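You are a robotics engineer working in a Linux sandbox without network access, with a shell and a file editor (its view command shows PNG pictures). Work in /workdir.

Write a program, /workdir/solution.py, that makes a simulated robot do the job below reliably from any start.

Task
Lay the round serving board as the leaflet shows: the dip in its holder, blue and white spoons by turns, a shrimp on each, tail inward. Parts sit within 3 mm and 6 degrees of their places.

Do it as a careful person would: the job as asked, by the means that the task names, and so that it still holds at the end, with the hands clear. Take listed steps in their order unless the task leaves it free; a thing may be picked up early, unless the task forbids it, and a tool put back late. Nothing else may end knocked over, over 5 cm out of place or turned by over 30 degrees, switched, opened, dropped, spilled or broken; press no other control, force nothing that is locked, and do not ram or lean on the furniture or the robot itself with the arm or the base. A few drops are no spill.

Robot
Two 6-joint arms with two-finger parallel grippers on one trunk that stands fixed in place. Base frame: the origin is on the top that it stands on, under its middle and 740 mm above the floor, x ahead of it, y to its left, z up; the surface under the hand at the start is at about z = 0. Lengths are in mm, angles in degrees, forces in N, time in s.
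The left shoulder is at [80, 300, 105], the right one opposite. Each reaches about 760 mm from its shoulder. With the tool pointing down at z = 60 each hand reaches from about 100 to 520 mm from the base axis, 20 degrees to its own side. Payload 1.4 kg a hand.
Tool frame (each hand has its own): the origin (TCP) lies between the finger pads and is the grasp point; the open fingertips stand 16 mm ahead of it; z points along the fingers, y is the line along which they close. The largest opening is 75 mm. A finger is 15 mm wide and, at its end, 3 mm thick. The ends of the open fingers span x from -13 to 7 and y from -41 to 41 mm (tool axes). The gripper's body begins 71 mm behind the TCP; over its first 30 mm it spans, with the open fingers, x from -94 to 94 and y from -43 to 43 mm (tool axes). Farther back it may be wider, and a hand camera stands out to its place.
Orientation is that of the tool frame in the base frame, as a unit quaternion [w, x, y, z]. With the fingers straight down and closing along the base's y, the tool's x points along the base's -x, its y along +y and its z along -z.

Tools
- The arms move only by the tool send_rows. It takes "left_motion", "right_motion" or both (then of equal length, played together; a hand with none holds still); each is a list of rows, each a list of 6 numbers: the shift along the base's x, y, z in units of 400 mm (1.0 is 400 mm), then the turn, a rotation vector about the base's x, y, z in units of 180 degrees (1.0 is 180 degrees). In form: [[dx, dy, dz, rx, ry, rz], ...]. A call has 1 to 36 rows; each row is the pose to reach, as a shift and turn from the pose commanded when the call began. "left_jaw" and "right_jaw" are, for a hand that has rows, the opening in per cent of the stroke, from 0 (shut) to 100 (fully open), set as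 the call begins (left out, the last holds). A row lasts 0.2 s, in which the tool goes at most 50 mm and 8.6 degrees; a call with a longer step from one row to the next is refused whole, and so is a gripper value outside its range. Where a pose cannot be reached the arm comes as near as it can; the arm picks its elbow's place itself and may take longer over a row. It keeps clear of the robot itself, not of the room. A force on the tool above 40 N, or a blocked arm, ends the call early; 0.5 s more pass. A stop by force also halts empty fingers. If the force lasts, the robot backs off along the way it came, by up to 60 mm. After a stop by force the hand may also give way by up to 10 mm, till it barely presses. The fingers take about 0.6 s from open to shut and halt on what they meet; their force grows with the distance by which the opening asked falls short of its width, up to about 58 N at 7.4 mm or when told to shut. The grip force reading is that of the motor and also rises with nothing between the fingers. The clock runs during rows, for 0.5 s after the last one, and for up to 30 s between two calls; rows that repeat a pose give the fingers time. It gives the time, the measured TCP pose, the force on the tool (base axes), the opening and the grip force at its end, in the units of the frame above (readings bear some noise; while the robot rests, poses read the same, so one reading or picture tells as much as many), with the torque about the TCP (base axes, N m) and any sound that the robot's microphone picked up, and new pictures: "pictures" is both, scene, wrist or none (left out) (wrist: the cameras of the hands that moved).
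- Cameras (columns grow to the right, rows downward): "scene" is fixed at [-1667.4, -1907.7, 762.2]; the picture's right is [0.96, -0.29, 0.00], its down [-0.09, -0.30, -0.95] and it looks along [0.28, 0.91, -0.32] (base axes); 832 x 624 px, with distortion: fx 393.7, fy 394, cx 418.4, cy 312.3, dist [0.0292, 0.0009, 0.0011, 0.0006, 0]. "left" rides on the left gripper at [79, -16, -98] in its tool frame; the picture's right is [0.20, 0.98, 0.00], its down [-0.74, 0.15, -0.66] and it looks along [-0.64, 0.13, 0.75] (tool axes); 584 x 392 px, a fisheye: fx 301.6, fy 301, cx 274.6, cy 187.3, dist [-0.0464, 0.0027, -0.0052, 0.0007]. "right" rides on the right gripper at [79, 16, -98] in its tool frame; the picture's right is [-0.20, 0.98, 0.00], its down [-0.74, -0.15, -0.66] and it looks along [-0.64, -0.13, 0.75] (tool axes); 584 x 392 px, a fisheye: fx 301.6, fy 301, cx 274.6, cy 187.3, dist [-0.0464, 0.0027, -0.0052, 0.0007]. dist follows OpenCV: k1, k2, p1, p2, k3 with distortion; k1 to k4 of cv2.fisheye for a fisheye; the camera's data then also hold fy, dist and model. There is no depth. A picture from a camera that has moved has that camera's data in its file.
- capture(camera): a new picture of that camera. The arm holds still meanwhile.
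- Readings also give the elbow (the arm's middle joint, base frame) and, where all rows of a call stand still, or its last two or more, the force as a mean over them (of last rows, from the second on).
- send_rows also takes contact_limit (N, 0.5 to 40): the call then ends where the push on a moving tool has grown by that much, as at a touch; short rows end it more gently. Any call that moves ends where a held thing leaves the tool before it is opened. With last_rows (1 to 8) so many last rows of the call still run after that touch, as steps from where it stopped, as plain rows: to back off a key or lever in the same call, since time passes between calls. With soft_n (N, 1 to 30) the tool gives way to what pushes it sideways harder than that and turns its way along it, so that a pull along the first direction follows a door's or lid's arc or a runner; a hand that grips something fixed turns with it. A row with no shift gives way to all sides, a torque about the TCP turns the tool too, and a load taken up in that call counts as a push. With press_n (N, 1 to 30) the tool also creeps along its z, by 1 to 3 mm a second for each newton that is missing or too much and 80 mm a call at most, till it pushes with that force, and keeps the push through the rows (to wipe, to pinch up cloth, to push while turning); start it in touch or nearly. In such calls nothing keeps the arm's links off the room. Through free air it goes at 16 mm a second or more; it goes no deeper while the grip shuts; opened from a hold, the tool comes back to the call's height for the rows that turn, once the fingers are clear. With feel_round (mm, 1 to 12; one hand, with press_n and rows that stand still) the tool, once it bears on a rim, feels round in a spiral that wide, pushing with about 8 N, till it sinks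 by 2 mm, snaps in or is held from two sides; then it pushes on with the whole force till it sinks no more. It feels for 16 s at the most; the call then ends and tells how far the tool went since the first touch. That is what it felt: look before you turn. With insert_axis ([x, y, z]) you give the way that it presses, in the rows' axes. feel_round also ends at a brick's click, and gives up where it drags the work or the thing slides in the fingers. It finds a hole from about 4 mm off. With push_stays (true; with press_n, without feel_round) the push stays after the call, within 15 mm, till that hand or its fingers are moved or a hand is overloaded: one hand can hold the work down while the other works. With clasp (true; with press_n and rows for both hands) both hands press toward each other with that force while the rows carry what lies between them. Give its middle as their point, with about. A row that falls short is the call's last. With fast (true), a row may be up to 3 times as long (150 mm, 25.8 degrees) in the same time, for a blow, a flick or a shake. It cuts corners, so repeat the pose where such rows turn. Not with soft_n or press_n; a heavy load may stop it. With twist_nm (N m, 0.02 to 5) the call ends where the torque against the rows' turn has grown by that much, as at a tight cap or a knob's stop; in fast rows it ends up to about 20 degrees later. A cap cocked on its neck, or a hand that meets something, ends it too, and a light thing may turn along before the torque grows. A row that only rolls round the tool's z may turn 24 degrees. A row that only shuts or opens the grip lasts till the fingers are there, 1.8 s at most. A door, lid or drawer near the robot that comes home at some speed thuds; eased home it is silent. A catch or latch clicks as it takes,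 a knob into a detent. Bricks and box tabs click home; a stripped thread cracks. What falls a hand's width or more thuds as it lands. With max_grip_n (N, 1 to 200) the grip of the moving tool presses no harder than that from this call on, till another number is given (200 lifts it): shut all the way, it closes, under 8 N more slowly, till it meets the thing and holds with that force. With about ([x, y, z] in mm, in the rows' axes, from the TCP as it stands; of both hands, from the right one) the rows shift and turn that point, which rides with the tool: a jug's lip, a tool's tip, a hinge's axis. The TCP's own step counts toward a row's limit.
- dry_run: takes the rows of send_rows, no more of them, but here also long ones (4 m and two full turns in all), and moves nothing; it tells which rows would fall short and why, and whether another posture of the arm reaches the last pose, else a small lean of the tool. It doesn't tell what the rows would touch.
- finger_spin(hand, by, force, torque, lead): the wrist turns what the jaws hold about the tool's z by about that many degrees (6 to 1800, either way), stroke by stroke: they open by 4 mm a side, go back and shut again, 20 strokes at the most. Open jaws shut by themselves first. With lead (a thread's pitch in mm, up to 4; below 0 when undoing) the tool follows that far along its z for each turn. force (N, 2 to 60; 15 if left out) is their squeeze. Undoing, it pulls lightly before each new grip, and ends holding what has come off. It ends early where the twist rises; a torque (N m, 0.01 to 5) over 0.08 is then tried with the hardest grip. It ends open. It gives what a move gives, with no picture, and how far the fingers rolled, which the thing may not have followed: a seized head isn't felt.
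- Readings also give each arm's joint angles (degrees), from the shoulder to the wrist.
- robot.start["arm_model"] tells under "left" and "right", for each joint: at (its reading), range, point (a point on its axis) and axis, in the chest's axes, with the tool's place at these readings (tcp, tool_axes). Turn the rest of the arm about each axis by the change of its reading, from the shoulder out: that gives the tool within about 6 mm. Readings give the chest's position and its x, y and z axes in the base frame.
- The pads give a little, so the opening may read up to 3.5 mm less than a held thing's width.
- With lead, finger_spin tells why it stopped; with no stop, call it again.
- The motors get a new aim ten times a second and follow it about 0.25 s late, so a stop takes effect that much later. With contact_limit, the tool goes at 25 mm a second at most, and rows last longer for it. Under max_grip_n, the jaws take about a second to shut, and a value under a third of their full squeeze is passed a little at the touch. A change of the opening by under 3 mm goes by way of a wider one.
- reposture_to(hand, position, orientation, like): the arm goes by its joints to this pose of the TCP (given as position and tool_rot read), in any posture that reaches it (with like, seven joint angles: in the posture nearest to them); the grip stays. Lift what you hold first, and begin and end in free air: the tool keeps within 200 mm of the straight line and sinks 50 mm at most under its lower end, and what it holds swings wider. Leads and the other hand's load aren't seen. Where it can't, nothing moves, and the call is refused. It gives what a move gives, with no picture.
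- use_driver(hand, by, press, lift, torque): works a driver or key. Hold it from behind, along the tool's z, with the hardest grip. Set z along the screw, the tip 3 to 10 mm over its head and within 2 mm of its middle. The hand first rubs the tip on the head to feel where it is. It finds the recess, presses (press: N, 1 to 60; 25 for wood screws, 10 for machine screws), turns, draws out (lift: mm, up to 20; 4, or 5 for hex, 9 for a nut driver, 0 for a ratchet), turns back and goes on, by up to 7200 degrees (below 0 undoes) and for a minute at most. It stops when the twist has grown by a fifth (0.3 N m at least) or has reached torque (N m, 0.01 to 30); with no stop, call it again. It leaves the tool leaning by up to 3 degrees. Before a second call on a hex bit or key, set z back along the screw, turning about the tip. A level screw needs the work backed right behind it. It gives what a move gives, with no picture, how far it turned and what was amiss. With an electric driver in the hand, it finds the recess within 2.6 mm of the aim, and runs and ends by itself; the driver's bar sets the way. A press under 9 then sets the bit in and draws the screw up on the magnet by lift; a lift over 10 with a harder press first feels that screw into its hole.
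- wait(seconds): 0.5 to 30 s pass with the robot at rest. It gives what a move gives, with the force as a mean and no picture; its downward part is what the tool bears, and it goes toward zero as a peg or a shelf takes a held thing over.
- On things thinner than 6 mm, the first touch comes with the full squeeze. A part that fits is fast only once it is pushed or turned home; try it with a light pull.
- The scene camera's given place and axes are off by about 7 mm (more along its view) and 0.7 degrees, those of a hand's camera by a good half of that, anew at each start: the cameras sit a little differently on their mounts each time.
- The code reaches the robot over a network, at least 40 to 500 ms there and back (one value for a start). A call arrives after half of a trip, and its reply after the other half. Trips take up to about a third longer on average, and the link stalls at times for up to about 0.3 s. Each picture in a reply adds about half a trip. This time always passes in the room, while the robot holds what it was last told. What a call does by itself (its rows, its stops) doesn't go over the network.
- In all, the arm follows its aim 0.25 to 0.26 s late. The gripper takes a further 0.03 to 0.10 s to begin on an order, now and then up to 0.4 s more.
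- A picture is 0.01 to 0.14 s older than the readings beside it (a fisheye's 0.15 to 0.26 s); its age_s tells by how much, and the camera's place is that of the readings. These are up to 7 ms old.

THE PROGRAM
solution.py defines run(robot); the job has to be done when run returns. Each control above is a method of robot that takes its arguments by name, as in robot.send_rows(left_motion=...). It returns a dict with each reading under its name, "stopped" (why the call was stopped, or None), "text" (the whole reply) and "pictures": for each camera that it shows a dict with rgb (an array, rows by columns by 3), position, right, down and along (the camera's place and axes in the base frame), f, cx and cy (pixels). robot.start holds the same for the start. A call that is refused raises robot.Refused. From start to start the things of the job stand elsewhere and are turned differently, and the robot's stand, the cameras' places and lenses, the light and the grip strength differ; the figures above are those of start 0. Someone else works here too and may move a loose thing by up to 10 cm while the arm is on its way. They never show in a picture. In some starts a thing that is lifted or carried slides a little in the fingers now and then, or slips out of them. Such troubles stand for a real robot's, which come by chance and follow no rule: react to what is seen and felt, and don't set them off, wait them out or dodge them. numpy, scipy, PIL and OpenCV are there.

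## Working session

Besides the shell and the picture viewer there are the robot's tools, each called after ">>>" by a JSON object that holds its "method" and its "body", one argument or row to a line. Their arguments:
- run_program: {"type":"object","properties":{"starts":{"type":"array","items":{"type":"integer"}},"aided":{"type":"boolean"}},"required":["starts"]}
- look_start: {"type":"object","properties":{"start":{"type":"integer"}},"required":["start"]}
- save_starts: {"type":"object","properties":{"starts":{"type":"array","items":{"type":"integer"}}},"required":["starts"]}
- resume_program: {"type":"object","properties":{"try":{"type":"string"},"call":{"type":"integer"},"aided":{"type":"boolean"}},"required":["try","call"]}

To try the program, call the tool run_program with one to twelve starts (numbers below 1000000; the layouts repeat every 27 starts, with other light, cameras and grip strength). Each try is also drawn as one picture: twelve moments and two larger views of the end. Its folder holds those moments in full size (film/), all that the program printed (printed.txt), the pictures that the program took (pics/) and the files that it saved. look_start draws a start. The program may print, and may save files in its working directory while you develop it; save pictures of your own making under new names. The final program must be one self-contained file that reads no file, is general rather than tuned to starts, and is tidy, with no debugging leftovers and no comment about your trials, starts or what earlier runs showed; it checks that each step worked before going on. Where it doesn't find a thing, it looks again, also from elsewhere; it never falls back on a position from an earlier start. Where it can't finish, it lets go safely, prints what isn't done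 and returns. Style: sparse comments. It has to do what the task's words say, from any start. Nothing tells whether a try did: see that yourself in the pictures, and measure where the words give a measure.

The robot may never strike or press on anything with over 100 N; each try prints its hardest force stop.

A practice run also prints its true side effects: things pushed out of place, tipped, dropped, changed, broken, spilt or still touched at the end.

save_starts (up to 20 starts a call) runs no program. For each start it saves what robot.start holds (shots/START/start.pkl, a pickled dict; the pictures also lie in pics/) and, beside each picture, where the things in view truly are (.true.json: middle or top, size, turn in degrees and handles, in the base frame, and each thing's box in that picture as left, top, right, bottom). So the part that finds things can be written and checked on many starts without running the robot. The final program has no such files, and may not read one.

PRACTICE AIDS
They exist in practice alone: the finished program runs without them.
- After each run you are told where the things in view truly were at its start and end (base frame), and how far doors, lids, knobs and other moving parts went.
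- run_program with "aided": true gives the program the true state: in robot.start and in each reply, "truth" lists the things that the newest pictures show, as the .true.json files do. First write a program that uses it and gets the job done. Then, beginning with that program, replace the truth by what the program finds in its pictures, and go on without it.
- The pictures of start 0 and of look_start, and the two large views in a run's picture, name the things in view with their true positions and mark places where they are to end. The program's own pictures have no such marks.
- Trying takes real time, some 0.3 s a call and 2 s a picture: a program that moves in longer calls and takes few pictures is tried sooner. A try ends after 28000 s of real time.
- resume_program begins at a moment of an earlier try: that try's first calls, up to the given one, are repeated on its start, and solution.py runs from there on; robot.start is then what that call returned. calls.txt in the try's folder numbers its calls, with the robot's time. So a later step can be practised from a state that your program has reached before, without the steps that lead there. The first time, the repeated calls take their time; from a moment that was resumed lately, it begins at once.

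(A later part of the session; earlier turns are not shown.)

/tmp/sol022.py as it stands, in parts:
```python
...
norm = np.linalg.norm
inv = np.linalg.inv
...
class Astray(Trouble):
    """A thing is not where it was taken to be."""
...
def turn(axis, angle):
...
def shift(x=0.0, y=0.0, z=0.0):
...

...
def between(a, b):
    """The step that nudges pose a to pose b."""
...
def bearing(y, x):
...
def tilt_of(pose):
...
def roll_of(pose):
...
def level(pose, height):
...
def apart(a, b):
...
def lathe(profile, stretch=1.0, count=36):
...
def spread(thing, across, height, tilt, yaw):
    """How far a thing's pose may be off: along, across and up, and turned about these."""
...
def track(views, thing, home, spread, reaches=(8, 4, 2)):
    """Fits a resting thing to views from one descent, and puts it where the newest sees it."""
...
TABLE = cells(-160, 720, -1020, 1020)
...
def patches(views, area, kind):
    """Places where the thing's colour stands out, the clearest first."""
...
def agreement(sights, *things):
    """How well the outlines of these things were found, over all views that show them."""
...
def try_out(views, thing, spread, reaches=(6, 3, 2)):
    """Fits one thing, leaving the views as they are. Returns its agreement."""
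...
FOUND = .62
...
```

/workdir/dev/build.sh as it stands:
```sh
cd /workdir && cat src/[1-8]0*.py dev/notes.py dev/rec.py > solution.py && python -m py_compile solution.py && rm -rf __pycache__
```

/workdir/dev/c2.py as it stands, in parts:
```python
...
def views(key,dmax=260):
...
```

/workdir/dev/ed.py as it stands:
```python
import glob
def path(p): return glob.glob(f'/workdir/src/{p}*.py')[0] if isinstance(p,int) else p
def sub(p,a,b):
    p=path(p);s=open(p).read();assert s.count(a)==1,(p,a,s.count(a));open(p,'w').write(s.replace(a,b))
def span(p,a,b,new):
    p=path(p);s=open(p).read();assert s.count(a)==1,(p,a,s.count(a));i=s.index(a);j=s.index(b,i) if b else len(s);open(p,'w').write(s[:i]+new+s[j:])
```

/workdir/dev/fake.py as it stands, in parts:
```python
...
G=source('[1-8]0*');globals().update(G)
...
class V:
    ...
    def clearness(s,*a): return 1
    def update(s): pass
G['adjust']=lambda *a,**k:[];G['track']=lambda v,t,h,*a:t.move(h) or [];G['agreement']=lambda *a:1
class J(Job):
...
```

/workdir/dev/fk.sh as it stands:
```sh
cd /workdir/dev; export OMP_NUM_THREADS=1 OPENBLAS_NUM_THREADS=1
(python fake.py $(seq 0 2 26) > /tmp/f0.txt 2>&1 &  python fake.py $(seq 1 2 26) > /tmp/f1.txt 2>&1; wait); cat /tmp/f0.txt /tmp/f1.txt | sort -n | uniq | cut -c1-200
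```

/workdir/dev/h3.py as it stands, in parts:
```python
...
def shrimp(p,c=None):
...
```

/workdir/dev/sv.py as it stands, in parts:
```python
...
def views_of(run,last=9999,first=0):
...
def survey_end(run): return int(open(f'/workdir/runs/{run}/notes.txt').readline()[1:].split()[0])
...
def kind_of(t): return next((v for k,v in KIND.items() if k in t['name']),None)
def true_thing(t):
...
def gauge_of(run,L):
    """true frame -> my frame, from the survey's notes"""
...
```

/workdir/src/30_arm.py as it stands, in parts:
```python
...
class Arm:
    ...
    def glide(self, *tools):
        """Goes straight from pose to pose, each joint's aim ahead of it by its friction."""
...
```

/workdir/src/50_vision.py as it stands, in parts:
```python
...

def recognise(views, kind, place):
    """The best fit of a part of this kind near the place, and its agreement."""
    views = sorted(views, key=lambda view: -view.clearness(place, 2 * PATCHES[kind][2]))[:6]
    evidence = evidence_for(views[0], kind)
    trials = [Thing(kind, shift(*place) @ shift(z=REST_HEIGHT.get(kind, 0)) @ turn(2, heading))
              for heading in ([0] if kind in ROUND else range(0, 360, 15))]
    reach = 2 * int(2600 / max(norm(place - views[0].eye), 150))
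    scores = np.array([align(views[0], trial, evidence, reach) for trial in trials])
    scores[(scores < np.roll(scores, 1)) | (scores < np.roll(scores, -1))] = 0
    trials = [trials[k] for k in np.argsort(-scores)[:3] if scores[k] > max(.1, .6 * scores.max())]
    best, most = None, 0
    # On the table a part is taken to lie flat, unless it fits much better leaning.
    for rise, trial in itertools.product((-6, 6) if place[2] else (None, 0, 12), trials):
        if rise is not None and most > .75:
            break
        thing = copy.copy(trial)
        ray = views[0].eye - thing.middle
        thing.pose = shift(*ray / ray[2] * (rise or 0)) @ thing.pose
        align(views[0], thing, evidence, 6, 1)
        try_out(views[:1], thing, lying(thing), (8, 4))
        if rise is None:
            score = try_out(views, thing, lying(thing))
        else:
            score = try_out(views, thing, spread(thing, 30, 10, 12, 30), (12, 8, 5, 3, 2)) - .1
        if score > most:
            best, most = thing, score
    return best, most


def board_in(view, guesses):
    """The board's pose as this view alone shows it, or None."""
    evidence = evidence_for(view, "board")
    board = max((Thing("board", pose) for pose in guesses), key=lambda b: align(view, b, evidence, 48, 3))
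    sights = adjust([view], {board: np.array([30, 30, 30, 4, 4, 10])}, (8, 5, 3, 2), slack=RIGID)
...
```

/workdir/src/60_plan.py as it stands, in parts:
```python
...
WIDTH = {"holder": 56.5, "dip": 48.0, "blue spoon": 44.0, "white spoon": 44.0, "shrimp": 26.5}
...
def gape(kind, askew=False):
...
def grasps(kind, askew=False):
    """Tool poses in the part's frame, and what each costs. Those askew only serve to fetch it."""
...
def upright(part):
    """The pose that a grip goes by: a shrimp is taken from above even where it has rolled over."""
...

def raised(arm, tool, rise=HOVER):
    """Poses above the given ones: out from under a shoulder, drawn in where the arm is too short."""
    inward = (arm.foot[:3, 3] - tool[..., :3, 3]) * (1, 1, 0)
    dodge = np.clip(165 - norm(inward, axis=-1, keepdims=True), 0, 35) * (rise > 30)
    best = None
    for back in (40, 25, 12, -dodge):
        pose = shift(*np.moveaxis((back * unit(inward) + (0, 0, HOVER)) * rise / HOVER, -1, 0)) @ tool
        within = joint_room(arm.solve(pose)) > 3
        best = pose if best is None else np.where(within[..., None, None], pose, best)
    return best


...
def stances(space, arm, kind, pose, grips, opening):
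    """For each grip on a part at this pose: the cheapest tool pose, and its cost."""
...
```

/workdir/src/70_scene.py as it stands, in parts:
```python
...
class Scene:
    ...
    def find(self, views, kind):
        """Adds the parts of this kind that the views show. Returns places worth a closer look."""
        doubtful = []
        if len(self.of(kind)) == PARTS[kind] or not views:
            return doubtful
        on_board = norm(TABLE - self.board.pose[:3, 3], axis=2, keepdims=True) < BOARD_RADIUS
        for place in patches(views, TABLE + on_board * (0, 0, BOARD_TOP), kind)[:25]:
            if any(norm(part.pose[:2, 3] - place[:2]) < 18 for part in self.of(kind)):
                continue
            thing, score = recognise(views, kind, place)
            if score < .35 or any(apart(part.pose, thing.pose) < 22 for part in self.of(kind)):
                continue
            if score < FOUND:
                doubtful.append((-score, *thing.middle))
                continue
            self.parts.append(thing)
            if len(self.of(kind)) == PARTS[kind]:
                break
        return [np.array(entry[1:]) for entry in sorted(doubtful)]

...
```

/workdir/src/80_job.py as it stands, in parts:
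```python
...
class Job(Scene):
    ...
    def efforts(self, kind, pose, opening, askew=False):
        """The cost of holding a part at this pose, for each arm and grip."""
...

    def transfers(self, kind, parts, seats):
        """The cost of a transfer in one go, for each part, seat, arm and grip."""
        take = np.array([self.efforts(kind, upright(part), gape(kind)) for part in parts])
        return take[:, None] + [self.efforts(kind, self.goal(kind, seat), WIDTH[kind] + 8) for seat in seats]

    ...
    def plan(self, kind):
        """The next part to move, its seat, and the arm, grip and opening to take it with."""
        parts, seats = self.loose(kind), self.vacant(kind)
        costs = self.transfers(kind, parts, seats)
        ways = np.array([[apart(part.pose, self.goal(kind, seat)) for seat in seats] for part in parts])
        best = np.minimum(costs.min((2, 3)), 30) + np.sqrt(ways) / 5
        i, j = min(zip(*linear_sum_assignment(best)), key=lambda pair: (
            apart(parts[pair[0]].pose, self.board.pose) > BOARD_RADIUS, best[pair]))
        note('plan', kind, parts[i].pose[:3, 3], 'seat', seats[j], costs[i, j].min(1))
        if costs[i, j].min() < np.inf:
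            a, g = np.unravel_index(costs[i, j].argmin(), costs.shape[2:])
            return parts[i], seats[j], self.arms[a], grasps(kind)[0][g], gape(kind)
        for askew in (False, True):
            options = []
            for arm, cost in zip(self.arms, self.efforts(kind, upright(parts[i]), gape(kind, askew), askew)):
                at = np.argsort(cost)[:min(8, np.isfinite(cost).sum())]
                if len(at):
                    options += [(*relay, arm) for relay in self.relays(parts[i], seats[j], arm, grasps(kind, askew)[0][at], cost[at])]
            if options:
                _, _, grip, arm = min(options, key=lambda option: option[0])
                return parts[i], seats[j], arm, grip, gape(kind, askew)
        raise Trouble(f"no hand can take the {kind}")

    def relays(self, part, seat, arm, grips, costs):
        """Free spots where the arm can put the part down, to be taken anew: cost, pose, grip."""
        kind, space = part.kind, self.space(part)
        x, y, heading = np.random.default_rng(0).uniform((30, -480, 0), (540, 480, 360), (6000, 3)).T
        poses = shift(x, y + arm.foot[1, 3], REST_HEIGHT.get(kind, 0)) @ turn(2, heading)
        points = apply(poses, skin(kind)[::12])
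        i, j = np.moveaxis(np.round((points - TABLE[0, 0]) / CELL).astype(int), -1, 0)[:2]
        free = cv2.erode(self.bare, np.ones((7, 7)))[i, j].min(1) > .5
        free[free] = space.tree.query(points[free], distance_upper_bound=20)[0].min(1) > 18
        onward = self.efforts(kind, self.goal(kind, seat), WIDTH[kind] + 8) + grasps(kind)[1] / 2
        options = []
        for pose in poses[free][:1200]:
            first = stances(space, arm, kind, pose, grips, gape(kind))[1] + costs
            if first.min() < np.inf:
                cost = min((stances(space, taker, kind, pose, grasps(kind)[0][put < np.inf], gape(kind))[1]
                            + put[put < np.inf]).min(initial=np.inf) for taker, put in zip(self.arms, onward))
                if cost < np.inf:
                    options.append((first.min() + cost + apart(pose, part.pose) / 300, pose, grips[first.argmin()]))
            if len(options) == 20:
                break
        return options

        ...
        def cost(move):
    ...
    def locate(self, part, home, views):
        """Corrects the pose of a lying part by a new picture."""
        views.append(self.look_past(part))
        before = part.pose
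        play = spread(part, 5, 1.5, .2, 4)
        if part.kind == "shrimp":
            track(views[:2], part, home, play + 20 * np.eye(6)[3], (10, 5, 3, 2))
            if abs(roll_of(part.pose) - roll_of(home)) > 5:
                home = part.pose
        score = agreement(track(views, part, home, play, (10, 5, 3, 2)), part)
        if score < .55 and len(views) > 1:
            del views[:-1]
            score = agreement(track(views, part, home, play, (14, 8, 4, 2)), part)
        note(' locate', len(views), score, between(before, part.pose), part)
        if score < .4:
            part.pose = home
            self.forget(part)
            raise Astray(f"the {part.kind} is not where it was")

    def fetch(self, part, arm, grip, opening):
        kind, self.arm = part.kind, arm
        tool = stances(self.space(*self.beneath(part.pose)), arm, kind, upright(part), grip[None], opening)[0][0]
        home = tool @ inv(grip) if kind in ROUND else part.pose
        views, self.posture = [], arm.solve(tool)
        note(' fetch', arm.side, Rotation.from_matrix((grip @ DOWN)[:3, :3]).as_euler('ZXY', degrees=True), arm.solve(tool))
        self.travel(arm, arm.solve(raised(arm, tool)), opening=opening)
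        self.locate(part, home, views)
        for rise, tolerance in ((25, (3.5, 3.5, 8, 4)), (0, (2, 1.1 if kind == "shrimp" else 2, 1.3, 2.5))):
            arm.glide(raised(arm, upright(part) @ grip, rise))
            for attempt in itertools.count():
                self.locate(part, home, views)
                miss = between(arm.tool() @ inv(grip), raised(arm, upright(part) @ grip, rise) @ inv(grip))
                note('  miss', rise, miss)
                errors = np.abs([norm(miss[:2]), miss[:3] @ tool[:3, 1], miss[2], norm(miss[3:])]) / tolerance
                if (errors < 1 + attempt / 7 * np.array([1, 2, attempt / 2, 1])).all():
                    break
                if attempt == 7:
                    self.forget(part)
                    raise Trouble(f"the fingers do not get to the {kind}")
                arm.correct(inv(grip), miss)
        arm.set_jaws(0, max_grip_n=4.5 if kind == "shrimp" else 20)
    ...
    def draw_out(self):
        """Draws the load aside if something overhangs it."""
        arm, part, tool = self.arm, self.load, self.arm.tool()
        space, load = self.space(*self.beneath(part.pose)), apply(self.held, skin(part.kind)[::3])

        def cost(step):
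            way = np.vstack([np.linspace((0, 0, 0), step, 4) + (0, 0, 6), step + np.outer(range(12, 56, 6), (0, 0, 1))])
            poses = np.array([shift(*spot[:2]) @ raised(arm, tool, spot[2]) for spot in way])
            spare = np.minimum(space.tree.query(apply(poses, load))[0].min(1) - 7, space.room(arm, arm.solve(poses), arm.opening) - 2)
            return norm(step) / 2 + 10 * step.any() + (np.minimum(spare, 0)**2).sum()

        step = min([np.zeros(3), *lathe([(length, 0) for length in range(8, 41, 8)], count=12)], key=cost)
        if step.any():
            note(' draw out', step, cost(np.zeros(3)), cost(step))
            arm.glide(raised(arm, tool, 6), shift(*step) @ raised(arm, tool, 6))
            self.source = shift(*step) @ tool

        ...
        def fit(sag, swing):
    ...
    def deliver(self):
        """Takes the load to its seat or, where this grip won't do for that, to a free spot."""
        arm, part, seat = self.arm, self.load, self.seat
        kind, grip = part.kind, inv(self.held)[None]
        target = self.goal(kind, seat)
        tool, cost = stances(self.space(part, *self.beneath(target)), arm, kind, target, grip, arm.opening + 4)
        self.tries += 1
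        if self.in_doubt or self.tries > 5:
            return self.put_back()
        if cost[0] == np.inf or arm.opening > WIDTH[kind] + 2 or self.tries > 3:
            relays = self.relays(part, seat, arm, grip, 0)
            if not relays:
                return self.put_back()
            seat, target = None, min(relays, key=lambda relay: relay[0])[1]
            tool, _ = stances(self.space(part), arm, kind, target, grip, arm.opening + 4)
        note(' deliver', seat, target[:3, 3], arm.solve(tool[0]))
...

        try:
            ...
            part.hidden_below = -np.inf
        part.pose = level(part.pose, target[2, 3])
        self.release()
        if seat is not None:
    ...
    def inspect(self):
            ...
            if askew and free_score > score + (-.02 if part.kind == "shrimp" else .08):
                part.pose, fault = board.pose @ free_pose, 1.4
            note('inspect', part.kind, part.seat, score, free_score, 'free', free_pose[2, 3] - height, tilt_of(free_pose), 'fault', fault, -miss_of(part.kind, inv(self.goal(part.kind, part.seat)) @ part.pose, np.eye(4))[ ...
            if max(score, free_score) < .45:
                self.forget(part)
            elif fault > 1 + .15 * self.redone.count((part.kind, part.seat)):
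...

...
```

```bash
cd /workdir/dev; cat > a.py <<'E'
from ed import *
sub(50,'''def recognise(views, kind, place):''','''def turn_over(views, shrimp):
    """Tries a shrimp on each of its ten flat sides, both ways round. Returns the best agreement."""
    known, fits = shrimp.pose, []
    for heading, roll in itertools.product((0, 180), range(-144, 181, 36)):
        shrimp.pose = known @ turn(0, -roll_of(known)) @ turn(2, heading) @ turn(0, roll)
        odd = abs(roll) / 2400 + .03 * (norm(between(known, shrimp.pose)[3:]) > 20)
        fits.append((try_out(views, shrimp, spread(shrimp, 8, 2, 1, 8), (8, 4, 2)), odd, shrimp.pose))
    score, _, shrimp.pose = max(fits, key=lambda fit: fit[0] - fit[1])
    return score


def recognise(views, kind, place):''')
sub(50,'''(12, 8, 5, 3, 2)) - .1
''','''(12, 8, 5, 3, 2)) - .1
        if kind == "shrimp" and .4 < score < .86:
            score = turn_over(views[:3], thing) - .1 * (rise is not None)
''')
sub(60,'''def raised(arm''','''def lean_of(grip):
    """By how much the tool leans sideways on the part."""
    return bearing(grip[..., 1, 2], -grip[..., 2, 2])


def raised(arm''')
sub(80,'''    def transfers(self, kind, parts, seats):''','''    def takes(self, part, askew=False):
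        """The cost of taking the part, for each arm and grip. The hand leans with a rolled shrimp."""
        unlike = lean_of(grasps(part.kind, askew)[0]) - np.clip(roll_of(inv(upright(part)) @ part.pose), -28, 28)
        return self.efforts(part.kind, upright(part), gape(part.kind, askew), askew) + (unlike / 16)**2

    def transfers(self, kind, parts, seats):''')
sub(80,"take = np.array([self.efforts(kind, upright(part), gape(kind)) for part in parts])","take = np.array([self.takes(part) for part in parts])")
sub(80,"zip(self.arms, self.efforts(kind, upright(parts[i]), gape(kind, askew), askew))","zip(self.arms, self.takes(parts[i], askew))")
sub(80,'''        options = []
        for pose in poses[free][:1200]:
            first = stances(space, arm, kind, pose, grips, gape(kind))[1] + costs
''','''        # A shrimp that has rolled far is turned back one flat side at a time.
        lean, options = lean_of(grips[0]) * (kind == "shrimp"), []
        roll = turn(0, -36 * np.trunc(lean / 38))
        for pose in poses[free][:1200]:
            first = stances(space, arm, kind, pose @ roll, grips, opening)[1] + costs
''')
sub(80,"apart(pose, part.pose) / 300, pose, grips","apart(pose, part.pose) / 300, pose @ roll, grips")
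sub(80,"def relays(self, part, seat, arm, grips, costs):","def relays(self, part, seat, arm, grips, costs, opening):")
sub(80,"                    options += [(*relay, arm) for relay in self.relays(parts[i], seats[j], arm, grasps(kind, askew)[0][at], cost[at])]",
"""                    relays = self.relays(parts[i], seats[j], arm, grasps(kind, askew)[0][at], cost[at], gape(kind))
                    options += [(*relay, arm) for relay in relays]""")
sub(80,'''        if cost[0] == np.inf or arm.opening > WIDTH[kind] + 2 or self.tries > 3:
            relays = self.relays(part, seat, arm, grip, 0)
''','''        rolled = kind == "shrimp" and abs(lean_of(grip[0])) > 19
        if cost[0] == np.inf or rolled or arm.opening > WIDTH[kind] + 2 or self.tries > 3:
            relays = self.relays(part, seat, arm, grip, 0, arm.opening + 4)
''')
sub(80,"        part.pose = level(part.pose, target[2, 3])\n","        part.pose = level(part.pose, target[2, 3]) @ turn(0, roll_of(target))\n")
span(80,'''        if part.kind == "shrimp":
            track(views[:2]''',"        score = agreement(track(views, part, home, play, (10, 5","""        if part.kind == "shrimp":
            track(views[:2], part, home, play + 20 * np.eye(6)[3], (10, 5, 3, 2))
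            if abs(roll_of(part.pose) - roll_of(home)) > 5:
                home = part.pose
""")
sub(80,'''        self.locate(part, home, views)
        for rise, tolerance''','''        self.locate(part, home, views)
        if kind == "shrimp":
            twin = copy.copy(part)
            if turn_over(views, twin) > .7 and norm(between(home, twin.pose)[3:]) > 25:
                part.pose = twin.pose
                raise Astray("the shrimp has turned over")
        for rise, tolerance''')
sub(80,"part.pose, fault = board.pose @ free_pose, 1.4","part.pose, fault = board.pose @ free_pose, max(1.4, tilt_of(free_pose) / 6)")
sub(80,"            if max(score, free_score) < .45:\n","            if max(score, free_score) < (.6 if part.kind == \"shrimp\" else .45):\n")
sub('fake.py',"G['adjust']=","G['turn_over']=lambda *a:0;G['adjust']=")
E
python a.py; cat ../runs/02[12]*/notes.txt | grep "inspect shrimp" | awk '{m=$6>$7?$6:$7; print int(m*20)/20}' | sort -n | uniq -c | tr '\n' ' '; cat v2.py | head -60
```

```text
      1 0.45       1 0.5       1 0.7       1 0.75       1 0.8       8 0.85      98 0.9      27 0.95 from v1 import *
KIND={'board':'board','blue tasting':'blue spoon','white tasting':'white spoon','shrimp':'shrimp','holder':'holder','dip cup':'dip'}
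def truth_things(T):
    o=[]
    for t in T:
        for key,kind in KIND.items():
            if key in t['name']:
                off={'blue spoon':-25.5,'white spoon':-25.5,'shrimp':14.5}.get(kind,0)
                P=shift(*t['centre'][:2],t['foot_top_z'][0]+REST_HEIGHT.get(kind,0))@turn(2,t['yaw'])@shift(off)
                if not any(x.kind==kind and apart(x.pose,P)<10 for x in o): o.append(Thing(kind,P));o[-1].true=P.copy();o[-1].t=t
    return o
def overlay(v,things,sc=2):
    im=cv2.resize(np.clip(v.rgb,0,255).astype(np.uint8),None,fx=sc,fy=sc,interpolation=cv2.INTER_CUBIC)
    for t in things:
        if v.shows(t):
            for u in outline(v,t)[1]: cv2.circle(im,np.round(u*sc+(sc-1)/2).astype(int),1,(0,255,0),-1)
            S=Sight(v,t,3)
            if S.count:
                for u in S.edges: cv2.circle(im,np.round(u*sc+(sc-1)/2).astype(int),1,(255,0,255),-1)
    return im
def calibrated(run):
    L=load(run);arms,V=views_of(L);setup(arms,V)
    T=truth_things([t for n,k,r in L for t in r.get('truth',[])]);B=[t for t in T if t.kind=='board'][0]
    good=[]
    for v in V:
        if v.shows(B):
            b=Thing('board',B.pose);sc=align(v,b,evidence_for(v,'board'),36)
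            if sc>.3:
                S=adjust([v],{b:np.array([30,30,30,4,4,10])},(8,5,3,2),slack=np.full(6,1e-3))
                if S and S[0].quality>.7: good.append((v,B.pose@inv(b.pose)@v.pose))
    for a in arms:
        W=[(v,p) for v,p in good if v.arm is a];w=np.repeat([1/2,1/.5],3)
        A=np.vstack([v.slope*w[:,None] for v,p in W]+[np.diag(1/CAL_SPREAD)]);b=np.concatenate([between(v.pose,p)*w for v,p in W]+[np.zeros(17)])
        a.cal=a.cal+np.linalg.lstsq(A,b,rcond=None)[0];print(a.side,len(W),end=' ')
    for v in V: v.update()
    t0=time.time();S=adjust(V,{t:lying(t) if t is not B else np.full(6,.05) for t in T},(10,6,3,2),arms=arms)
    print(run,len(T),'%.1f s'%(time.time()-t0))
    return arms,V,T,S
if __name__=='__main__':
    import v1,collections;v1.print=lambda *a:0
    E=collections.defaultdict(list);Q=collections.defaultdict(list);C=collections.defaultdict(list);cal=[];sl=[]
    rng=np.random.default_rng(0)
    for s in range(27,39):
        arms,V,T,S=calibrated('011_start%d'%s);cal+=[a.cal for a in arms];sl+=[v.slack for v in V]
        for t in T: E[t.kind].append(between(np.eye(4),inv(t.true)@t.pose)[[0,1,5]])
        for x in S:
            if x.share>.6: Q[x.thing.kind].append(x.quality)
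            if x.share>.6 and norm(x.view.eye-x.thing.middle)<380:
                v,t=x.view,x.thing;tone=tones(v.rgb/v.arm.grey)
                P,u,n,b=outline(v,t)
                for c in {c for c,_ in t.shape}:
                    own=(b==COLOURS[c]).all((1,2))
                    for d,nm in((-2.5,'in'),(3,'out')):
                        px=(u+d*n)[own][None]
                        if px.size: C[t.kind+' '+c+' '+nm].append(sample(tone,px)[0][sample(v.free,px)[0]>.99])
                if t.kind=='dip':
                    px=v.project(apply(t.pose,ring(10,10,35)))[None];C['dip top'].append(sample(tone,px)[0][sample(v.free,px)[0]>.99])
                if t.kind=='board':
                    px=v.project(apply(t.pose,SEAT_RIMS[0]+5*SEAT_RIMS[1]))[None];C['seat'].append(sample(tone,px)[0][sample(v.free,px)[0]>.99])
    for k in E: e=np.array(E[k]);print(k,len(e),np.median(e,0),e.std(0),abs(e).max(0),'quality',np.percentile(Q[k],[2,10,50]))
```

```bash
cd /workdir/dev; cat > q3.py <<'E'
from sv import *
for run in sys.argv[1:]:
    S,V,L=views_of(run,survey_end(run));W=gauge_of(run,L);views=list(V.values());T=[true_thing(t) for v in views for t in v.truth if kind_of(t)]
    for t in T: t.pose=W@t.pose
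    B=[t for t in T if t.kind=='board'][0];on=norm(TABLE-B.pose[:3,3],axis=2,keepdims=True)<135;t0=time.time();good=[];bad=[]
    for place in patches(views,TABLE+on*(0,0,23),'shrimp')[:25]:
        t,s=recognise(views,'shrimp',place)
        if t is None: continue
        x=min([x for x in T if x.kind=='shrimp'],key=lambda x:apart(x.pose,t.pose))
        if apart(x.pose,t.pose)<8: good.append('%.0f'%(s*100)+('!%s'%between(x.pose,t.pose).round() if norm(between(x.pose,t.pose)[3:])>6 else ''))
        elif s>.35: bad.append('%.0f(%.0f)'%(s*100,apart(x.pose,t.pose)))
    print(run,*good,'|',*bad,'%.0f s'%(time.time()-t0),flush=True)
E
export OMP_NUM_THREADS=1 OPENBLAS_NUM_THREADS=1; (python q3.py 021_start16 021_start20 021_start23 021_start24 021_start25 021_start26 021_start4 021_start18 & python q3.py 022_start13 022_start19 022_start45 022_start61 022_start65 022_start14 022_start21 022_start52; wait)
```

```text
022_start13 90 89 86 90 87 88 | 55(919) 51(933) 40(593) 25 s
021_start16 88 93 89 87 84 79 | 63(1000) 63(1000) 51(690) 30 s
022_start19 69![  1.  -2.  -2.  -3. -34.   1.] 79 81 76 82 82 | 56(891) 38(920) 65(1401) 35(572) 34 s
021_start20 81 87 89 83 86 82 | 46(777) 30 s
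022_start45 96 89 88 90 87 80 | 49(712) 25 s
021_start23 95 89 96 87 87 85 | 48(598) 26 s
021_start24 91 93 88 89 79 80 | 39(1000) 37(986) 40(976) 49(588) 47(588) 25 s
022_start61 90 73 79 85 77 91 | 37(900) 39(923) 40(1147) 29 s
021_start25 89 86 77 84 89 81 | 39(944) 48(939) 35(760) 49(671) 27 s
022_start65 75 84 76 75 74![ -1.   0.  -2.  69. -16.   2.] 68![  1.  -2.  -0.  -2. -29.   5.] | 53(978) 36(981) 42(1501) 39 s
021_start26 93 89 88 91 92 79 | 39(987) 38(980) 43(811) 25 s
022_start14 89 80 69 79 82 78 | 35(902) 36(895) 55(879) 39(1161) 29 s
021_start4 81 88 74 69 85 77![ -4.   4.   6.  -1. -40.  12.] | 78(980) 65(1485) 52(1354) 38 s
022_start21 92 92 91 81 87 79 | 48(674) 26 s
021_start18 94 86 86 86 81 76 | 37(796) 51(727) 27 s
022_start52 91 86 87 83 91 92 | 37(760) 46(686) 46(686) 23 s
```

```bash
cd /workdir/dev; cat > a.py <<'E'
from ed import *
sub(50,'''        if kind == "shrimp" and .4 < score < .86:
            score = turn_over(views[:3], thing) - .1 * (rise is not None)
        if score > most:
            best, most = thing, score
''','''        if score > most:
            best, most = thing, score
        if kind == "shrimp" and .4 < score < .86 and views[0].clearness(place, 30) > .7:
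            thing = copy.copy(thing)
            turn_over(views[:3], thing)
            score = try_out(views, thing, spread(thing, 8, 2, 1, 8)) - (.08 if rise is None else .14)
            if score > most:
                best, most = thing, score
''')
sub('q3.py',"bad.append('%.0f(%.0f)'%(s*100,apart(x.pose,t.pose)))","bad.append('%.0f%s%.1f'%(s*100,t.pose[:3,3].round().astype(int),max(v.clearness(place,30) for v in views)))")
sub('q3.py',"elif s>.35","elif s>.5")
E
python a.py
export OMP_NUM_THREADS=1 OPENBLAS_NUM_THREADS=1; (python q3.py 021_start16 021_start20 021_start23 021_start24 021_start25 021_start26 021_start4 021_start18 & python q3.py 022_start13 022_start19 022_start45 022_start61 022_start65 022_start14 022_start21 022_start52; wait)
```

```text
022_start13 89 88 81 86 87 87 | 53[239 829  27]0.2 51[239 831  25]0.3 18 s
021_start16 88 93 87 87 84 77 | 61[254 943  13]0.2 63[254 943  13]0.1 23 s
022_start19 65 77 76 76 81 79 | 55[250 366   7]1.1 67[359 879  11]0.2 26 s
021_start20 82 87 89 84 86 83 | 29 s
022_start45 94 81 88 90 87 80 | 20 s
021_start23 95 82 91 85 87 86 | 25 s
022_start61 90 71 78 82 75 89 | 21 s
021_start24 91 91 88 88 81 81 | 21 s
022_start65 71 83 72 72 71 64 | 50[252 367   6]1.1 26 s
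021_start25 86 84 83 85 89 78 | 24 s
022_start14 89 76 64 73 82 77 | 25 s
021_start26 93 84 88 91 92 78 | 26 s
022_start21 92 92 91 82 84 80 | 24 s
021_start4 77 86 72 69 81 67 | 56[362 873   8]0.2 22 s
022_start52 89 86 87 82 91 92 | 25 s
021_start18 94 86 79 86 81 75 | 26 s
```

```bash
cd /workdir/dev; cat > a.py <<'E'
from ed import *
sub(70,"            if score < FOUND:\n","            if score < FOUND + .2 * all(view.clearness(place, 30) < .35 for view in views):\n")
E
python a.py; sh fk.sh | grep "OUT\|!!\|rror\|\["; sh build.sh
```

```text
Still running in the background as job /tmp/bash_jobs.1000/73ebe9df4d62 (pid 9585).
```

```bash
cat /tmp/bash_jobs.1000/73ebe9df4d62/stdout
```

```text
4 ROOM 52 [11. 10.  0.] [-23.   2.  34.  54.  -0.  12.] [0.4 0.4 0.4 inf inf inf] hR0 dR0 bR2 bR4 bR0 wR3 wR5 wL[287. -19.] wR1 sR0 sR1 sR3 sR2 sR4 sR5 robot 651 s, cpu 87
5 hL0 dR0 bL3 bL5 bL1 wL2 wL0 wL[475. 608.] wL4 sL1 sL4 sL3 sL2 sR0 sL5 robot 675 s, cpu 67
7 ROOM 50 [15.  0.  0.] [-28.   1.  35.  54.  -0.  47.] [0.4 0.4 0.4 0.4 0.4 1.3] hR0 dR0 bR2 bR4 bR0 wR1 wR3 wR5 sR5 sR0 OUT[-8.  0.] 69>15 sR4 sR1 sR2 sR3 robot 627 s, cpu 60
9 hL0 dR0 bL4 bL2 bR0 wL3 wL5 wL1 OUT[32.  0.] 215>27 sR0 sR5 sR1 sR4 sR2 sR3 robot 632 s, cpu 61
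11 ROOM 41 [23.  8.  0.] [-23.  -1.  37.  54.  -0.  32.] [0.4 0.4 0.4 0.4 inf inf] hR0 dR0 bR2 bR4 bR0 wR3 wR5 wR1 sR0 sR4 sR1 sR2 sR5 sR3 robot 647 s, cpu 56
14 hR0 dR0 bR1 bR5 bL3 wR2 wR0 wL4 OUT[-40.   0.] 203>30 sR0 sR5 sR1 sR4 sR2 sR3 robot 600 s, cpu 60
16 hL0 dL0 bL4 bL2 bL0 wL3 wL5 wL[181. 571.] wL1 sL1 sL2 sL3 sR0 sR5 sL4 robot 665 s, cpu 61
17 hL0 dR0 bL4 bL0 bR2 wL5 wL1 wL3 sR2 sR1 sR0 sR3 sR5 sR[ 100. -480.] sR4 robot 644 s, cpu 65
18 ROOM 38 [ 17. -21.   0.] [ -3.  -1.  37.  54.  -0. -27.] [inf inf 0.5 0.4 0.4 0.4] hL0 dL0 bL4 bL0 bL2 wL3 wL1 wL5 sL0 sL5 sR1 sL4 sR2 sL3 robot 697 s, cpu 49
20 hL0 OUT[ -0. -40.] 328>87 dR0 bL3 bL1 bL5 wL2 wL0 wL4 sL4 sL3 sL2 sR0 sL1 sR5 robot 638 s, cpu 47
21 hL0 dL0 bL2 bL0 bL[155. 516.] bL4 wL3 wL5 wL1 sL5 sL2 sL1 sR4 sL0 robot 590 s, cpu 40
22 hR0 dR0 bR2 bR4 wR3 wR1 wR5 sR0 sR5 sR2 sR3 sR1 sR[ 192. -729.] sR4 robot 612 s, cpu 44
24 hL0 dL0 bL2 bL0 bL4 wL3 wL5 wL1 sL5 sL0 sL2 sL3 sL1 sR[ 128. -111.] sL4 robot 682 s, cpu 62
25 ROOM 51 [  5. -14.   0.] [-11.   2.  34.  54.  -0. -15.] [inf inf inf 0.4 0.4 0.4] hL0 dL0 bL4 bL0 bL2 wL5 wL1 wL[402. 608.] wL3 sL1 sL3 sR2 sL5 sL4 sR0 robot 703 s, cpu 63
26 hL0 dL0 bL3 bL5 bL1 wL4 wL0 wL[368. 607.] wL2 sL1 sL5 sL3 sL2 sR0 sR[  70. -128.] sL4 robot 668 s, cpu 65
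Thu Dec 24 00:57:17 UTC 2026
```

```bash
cd /workdir/dev; cat > a.py <<'E'
from ed import *
sub(80,'''        step = min([np.zeros(3), *lathe([(length, 0) for length in range(8, 41, 8)], count=12)], key=cost)
''','''        step = np.zeros(3)
        if cost(step) > 14:
            step = min([step, *lathe([(length, 0) for length in range(8, 41, 8)], count=12)], key=cost)
''')
sub(80,"step, 4) + (0, 0, 6), step + np.outer(range(12, 56, 6)","step, 4) + (0, 0, 9), step + np.outer(range(14, 58, 6)")
sub(80,"arm.glide(raised(arm, tool, 6), shift(*step) @ raised(arm, tool, 6))","arm.glide(raised(arm, tool, 9), shift(*step) @ raised(arm, tool, 9))")
E
python a.py; python fake.py 14; sh build.sh
```

```text
14 hR0 dR0 bR1 bR5 bL3 wR2 wR0 wL4 OUT[-40.   0.] 196>30 sR0 sR5 sR1 sR4 sR2 sR3 robot 595 s, cpu 21
```

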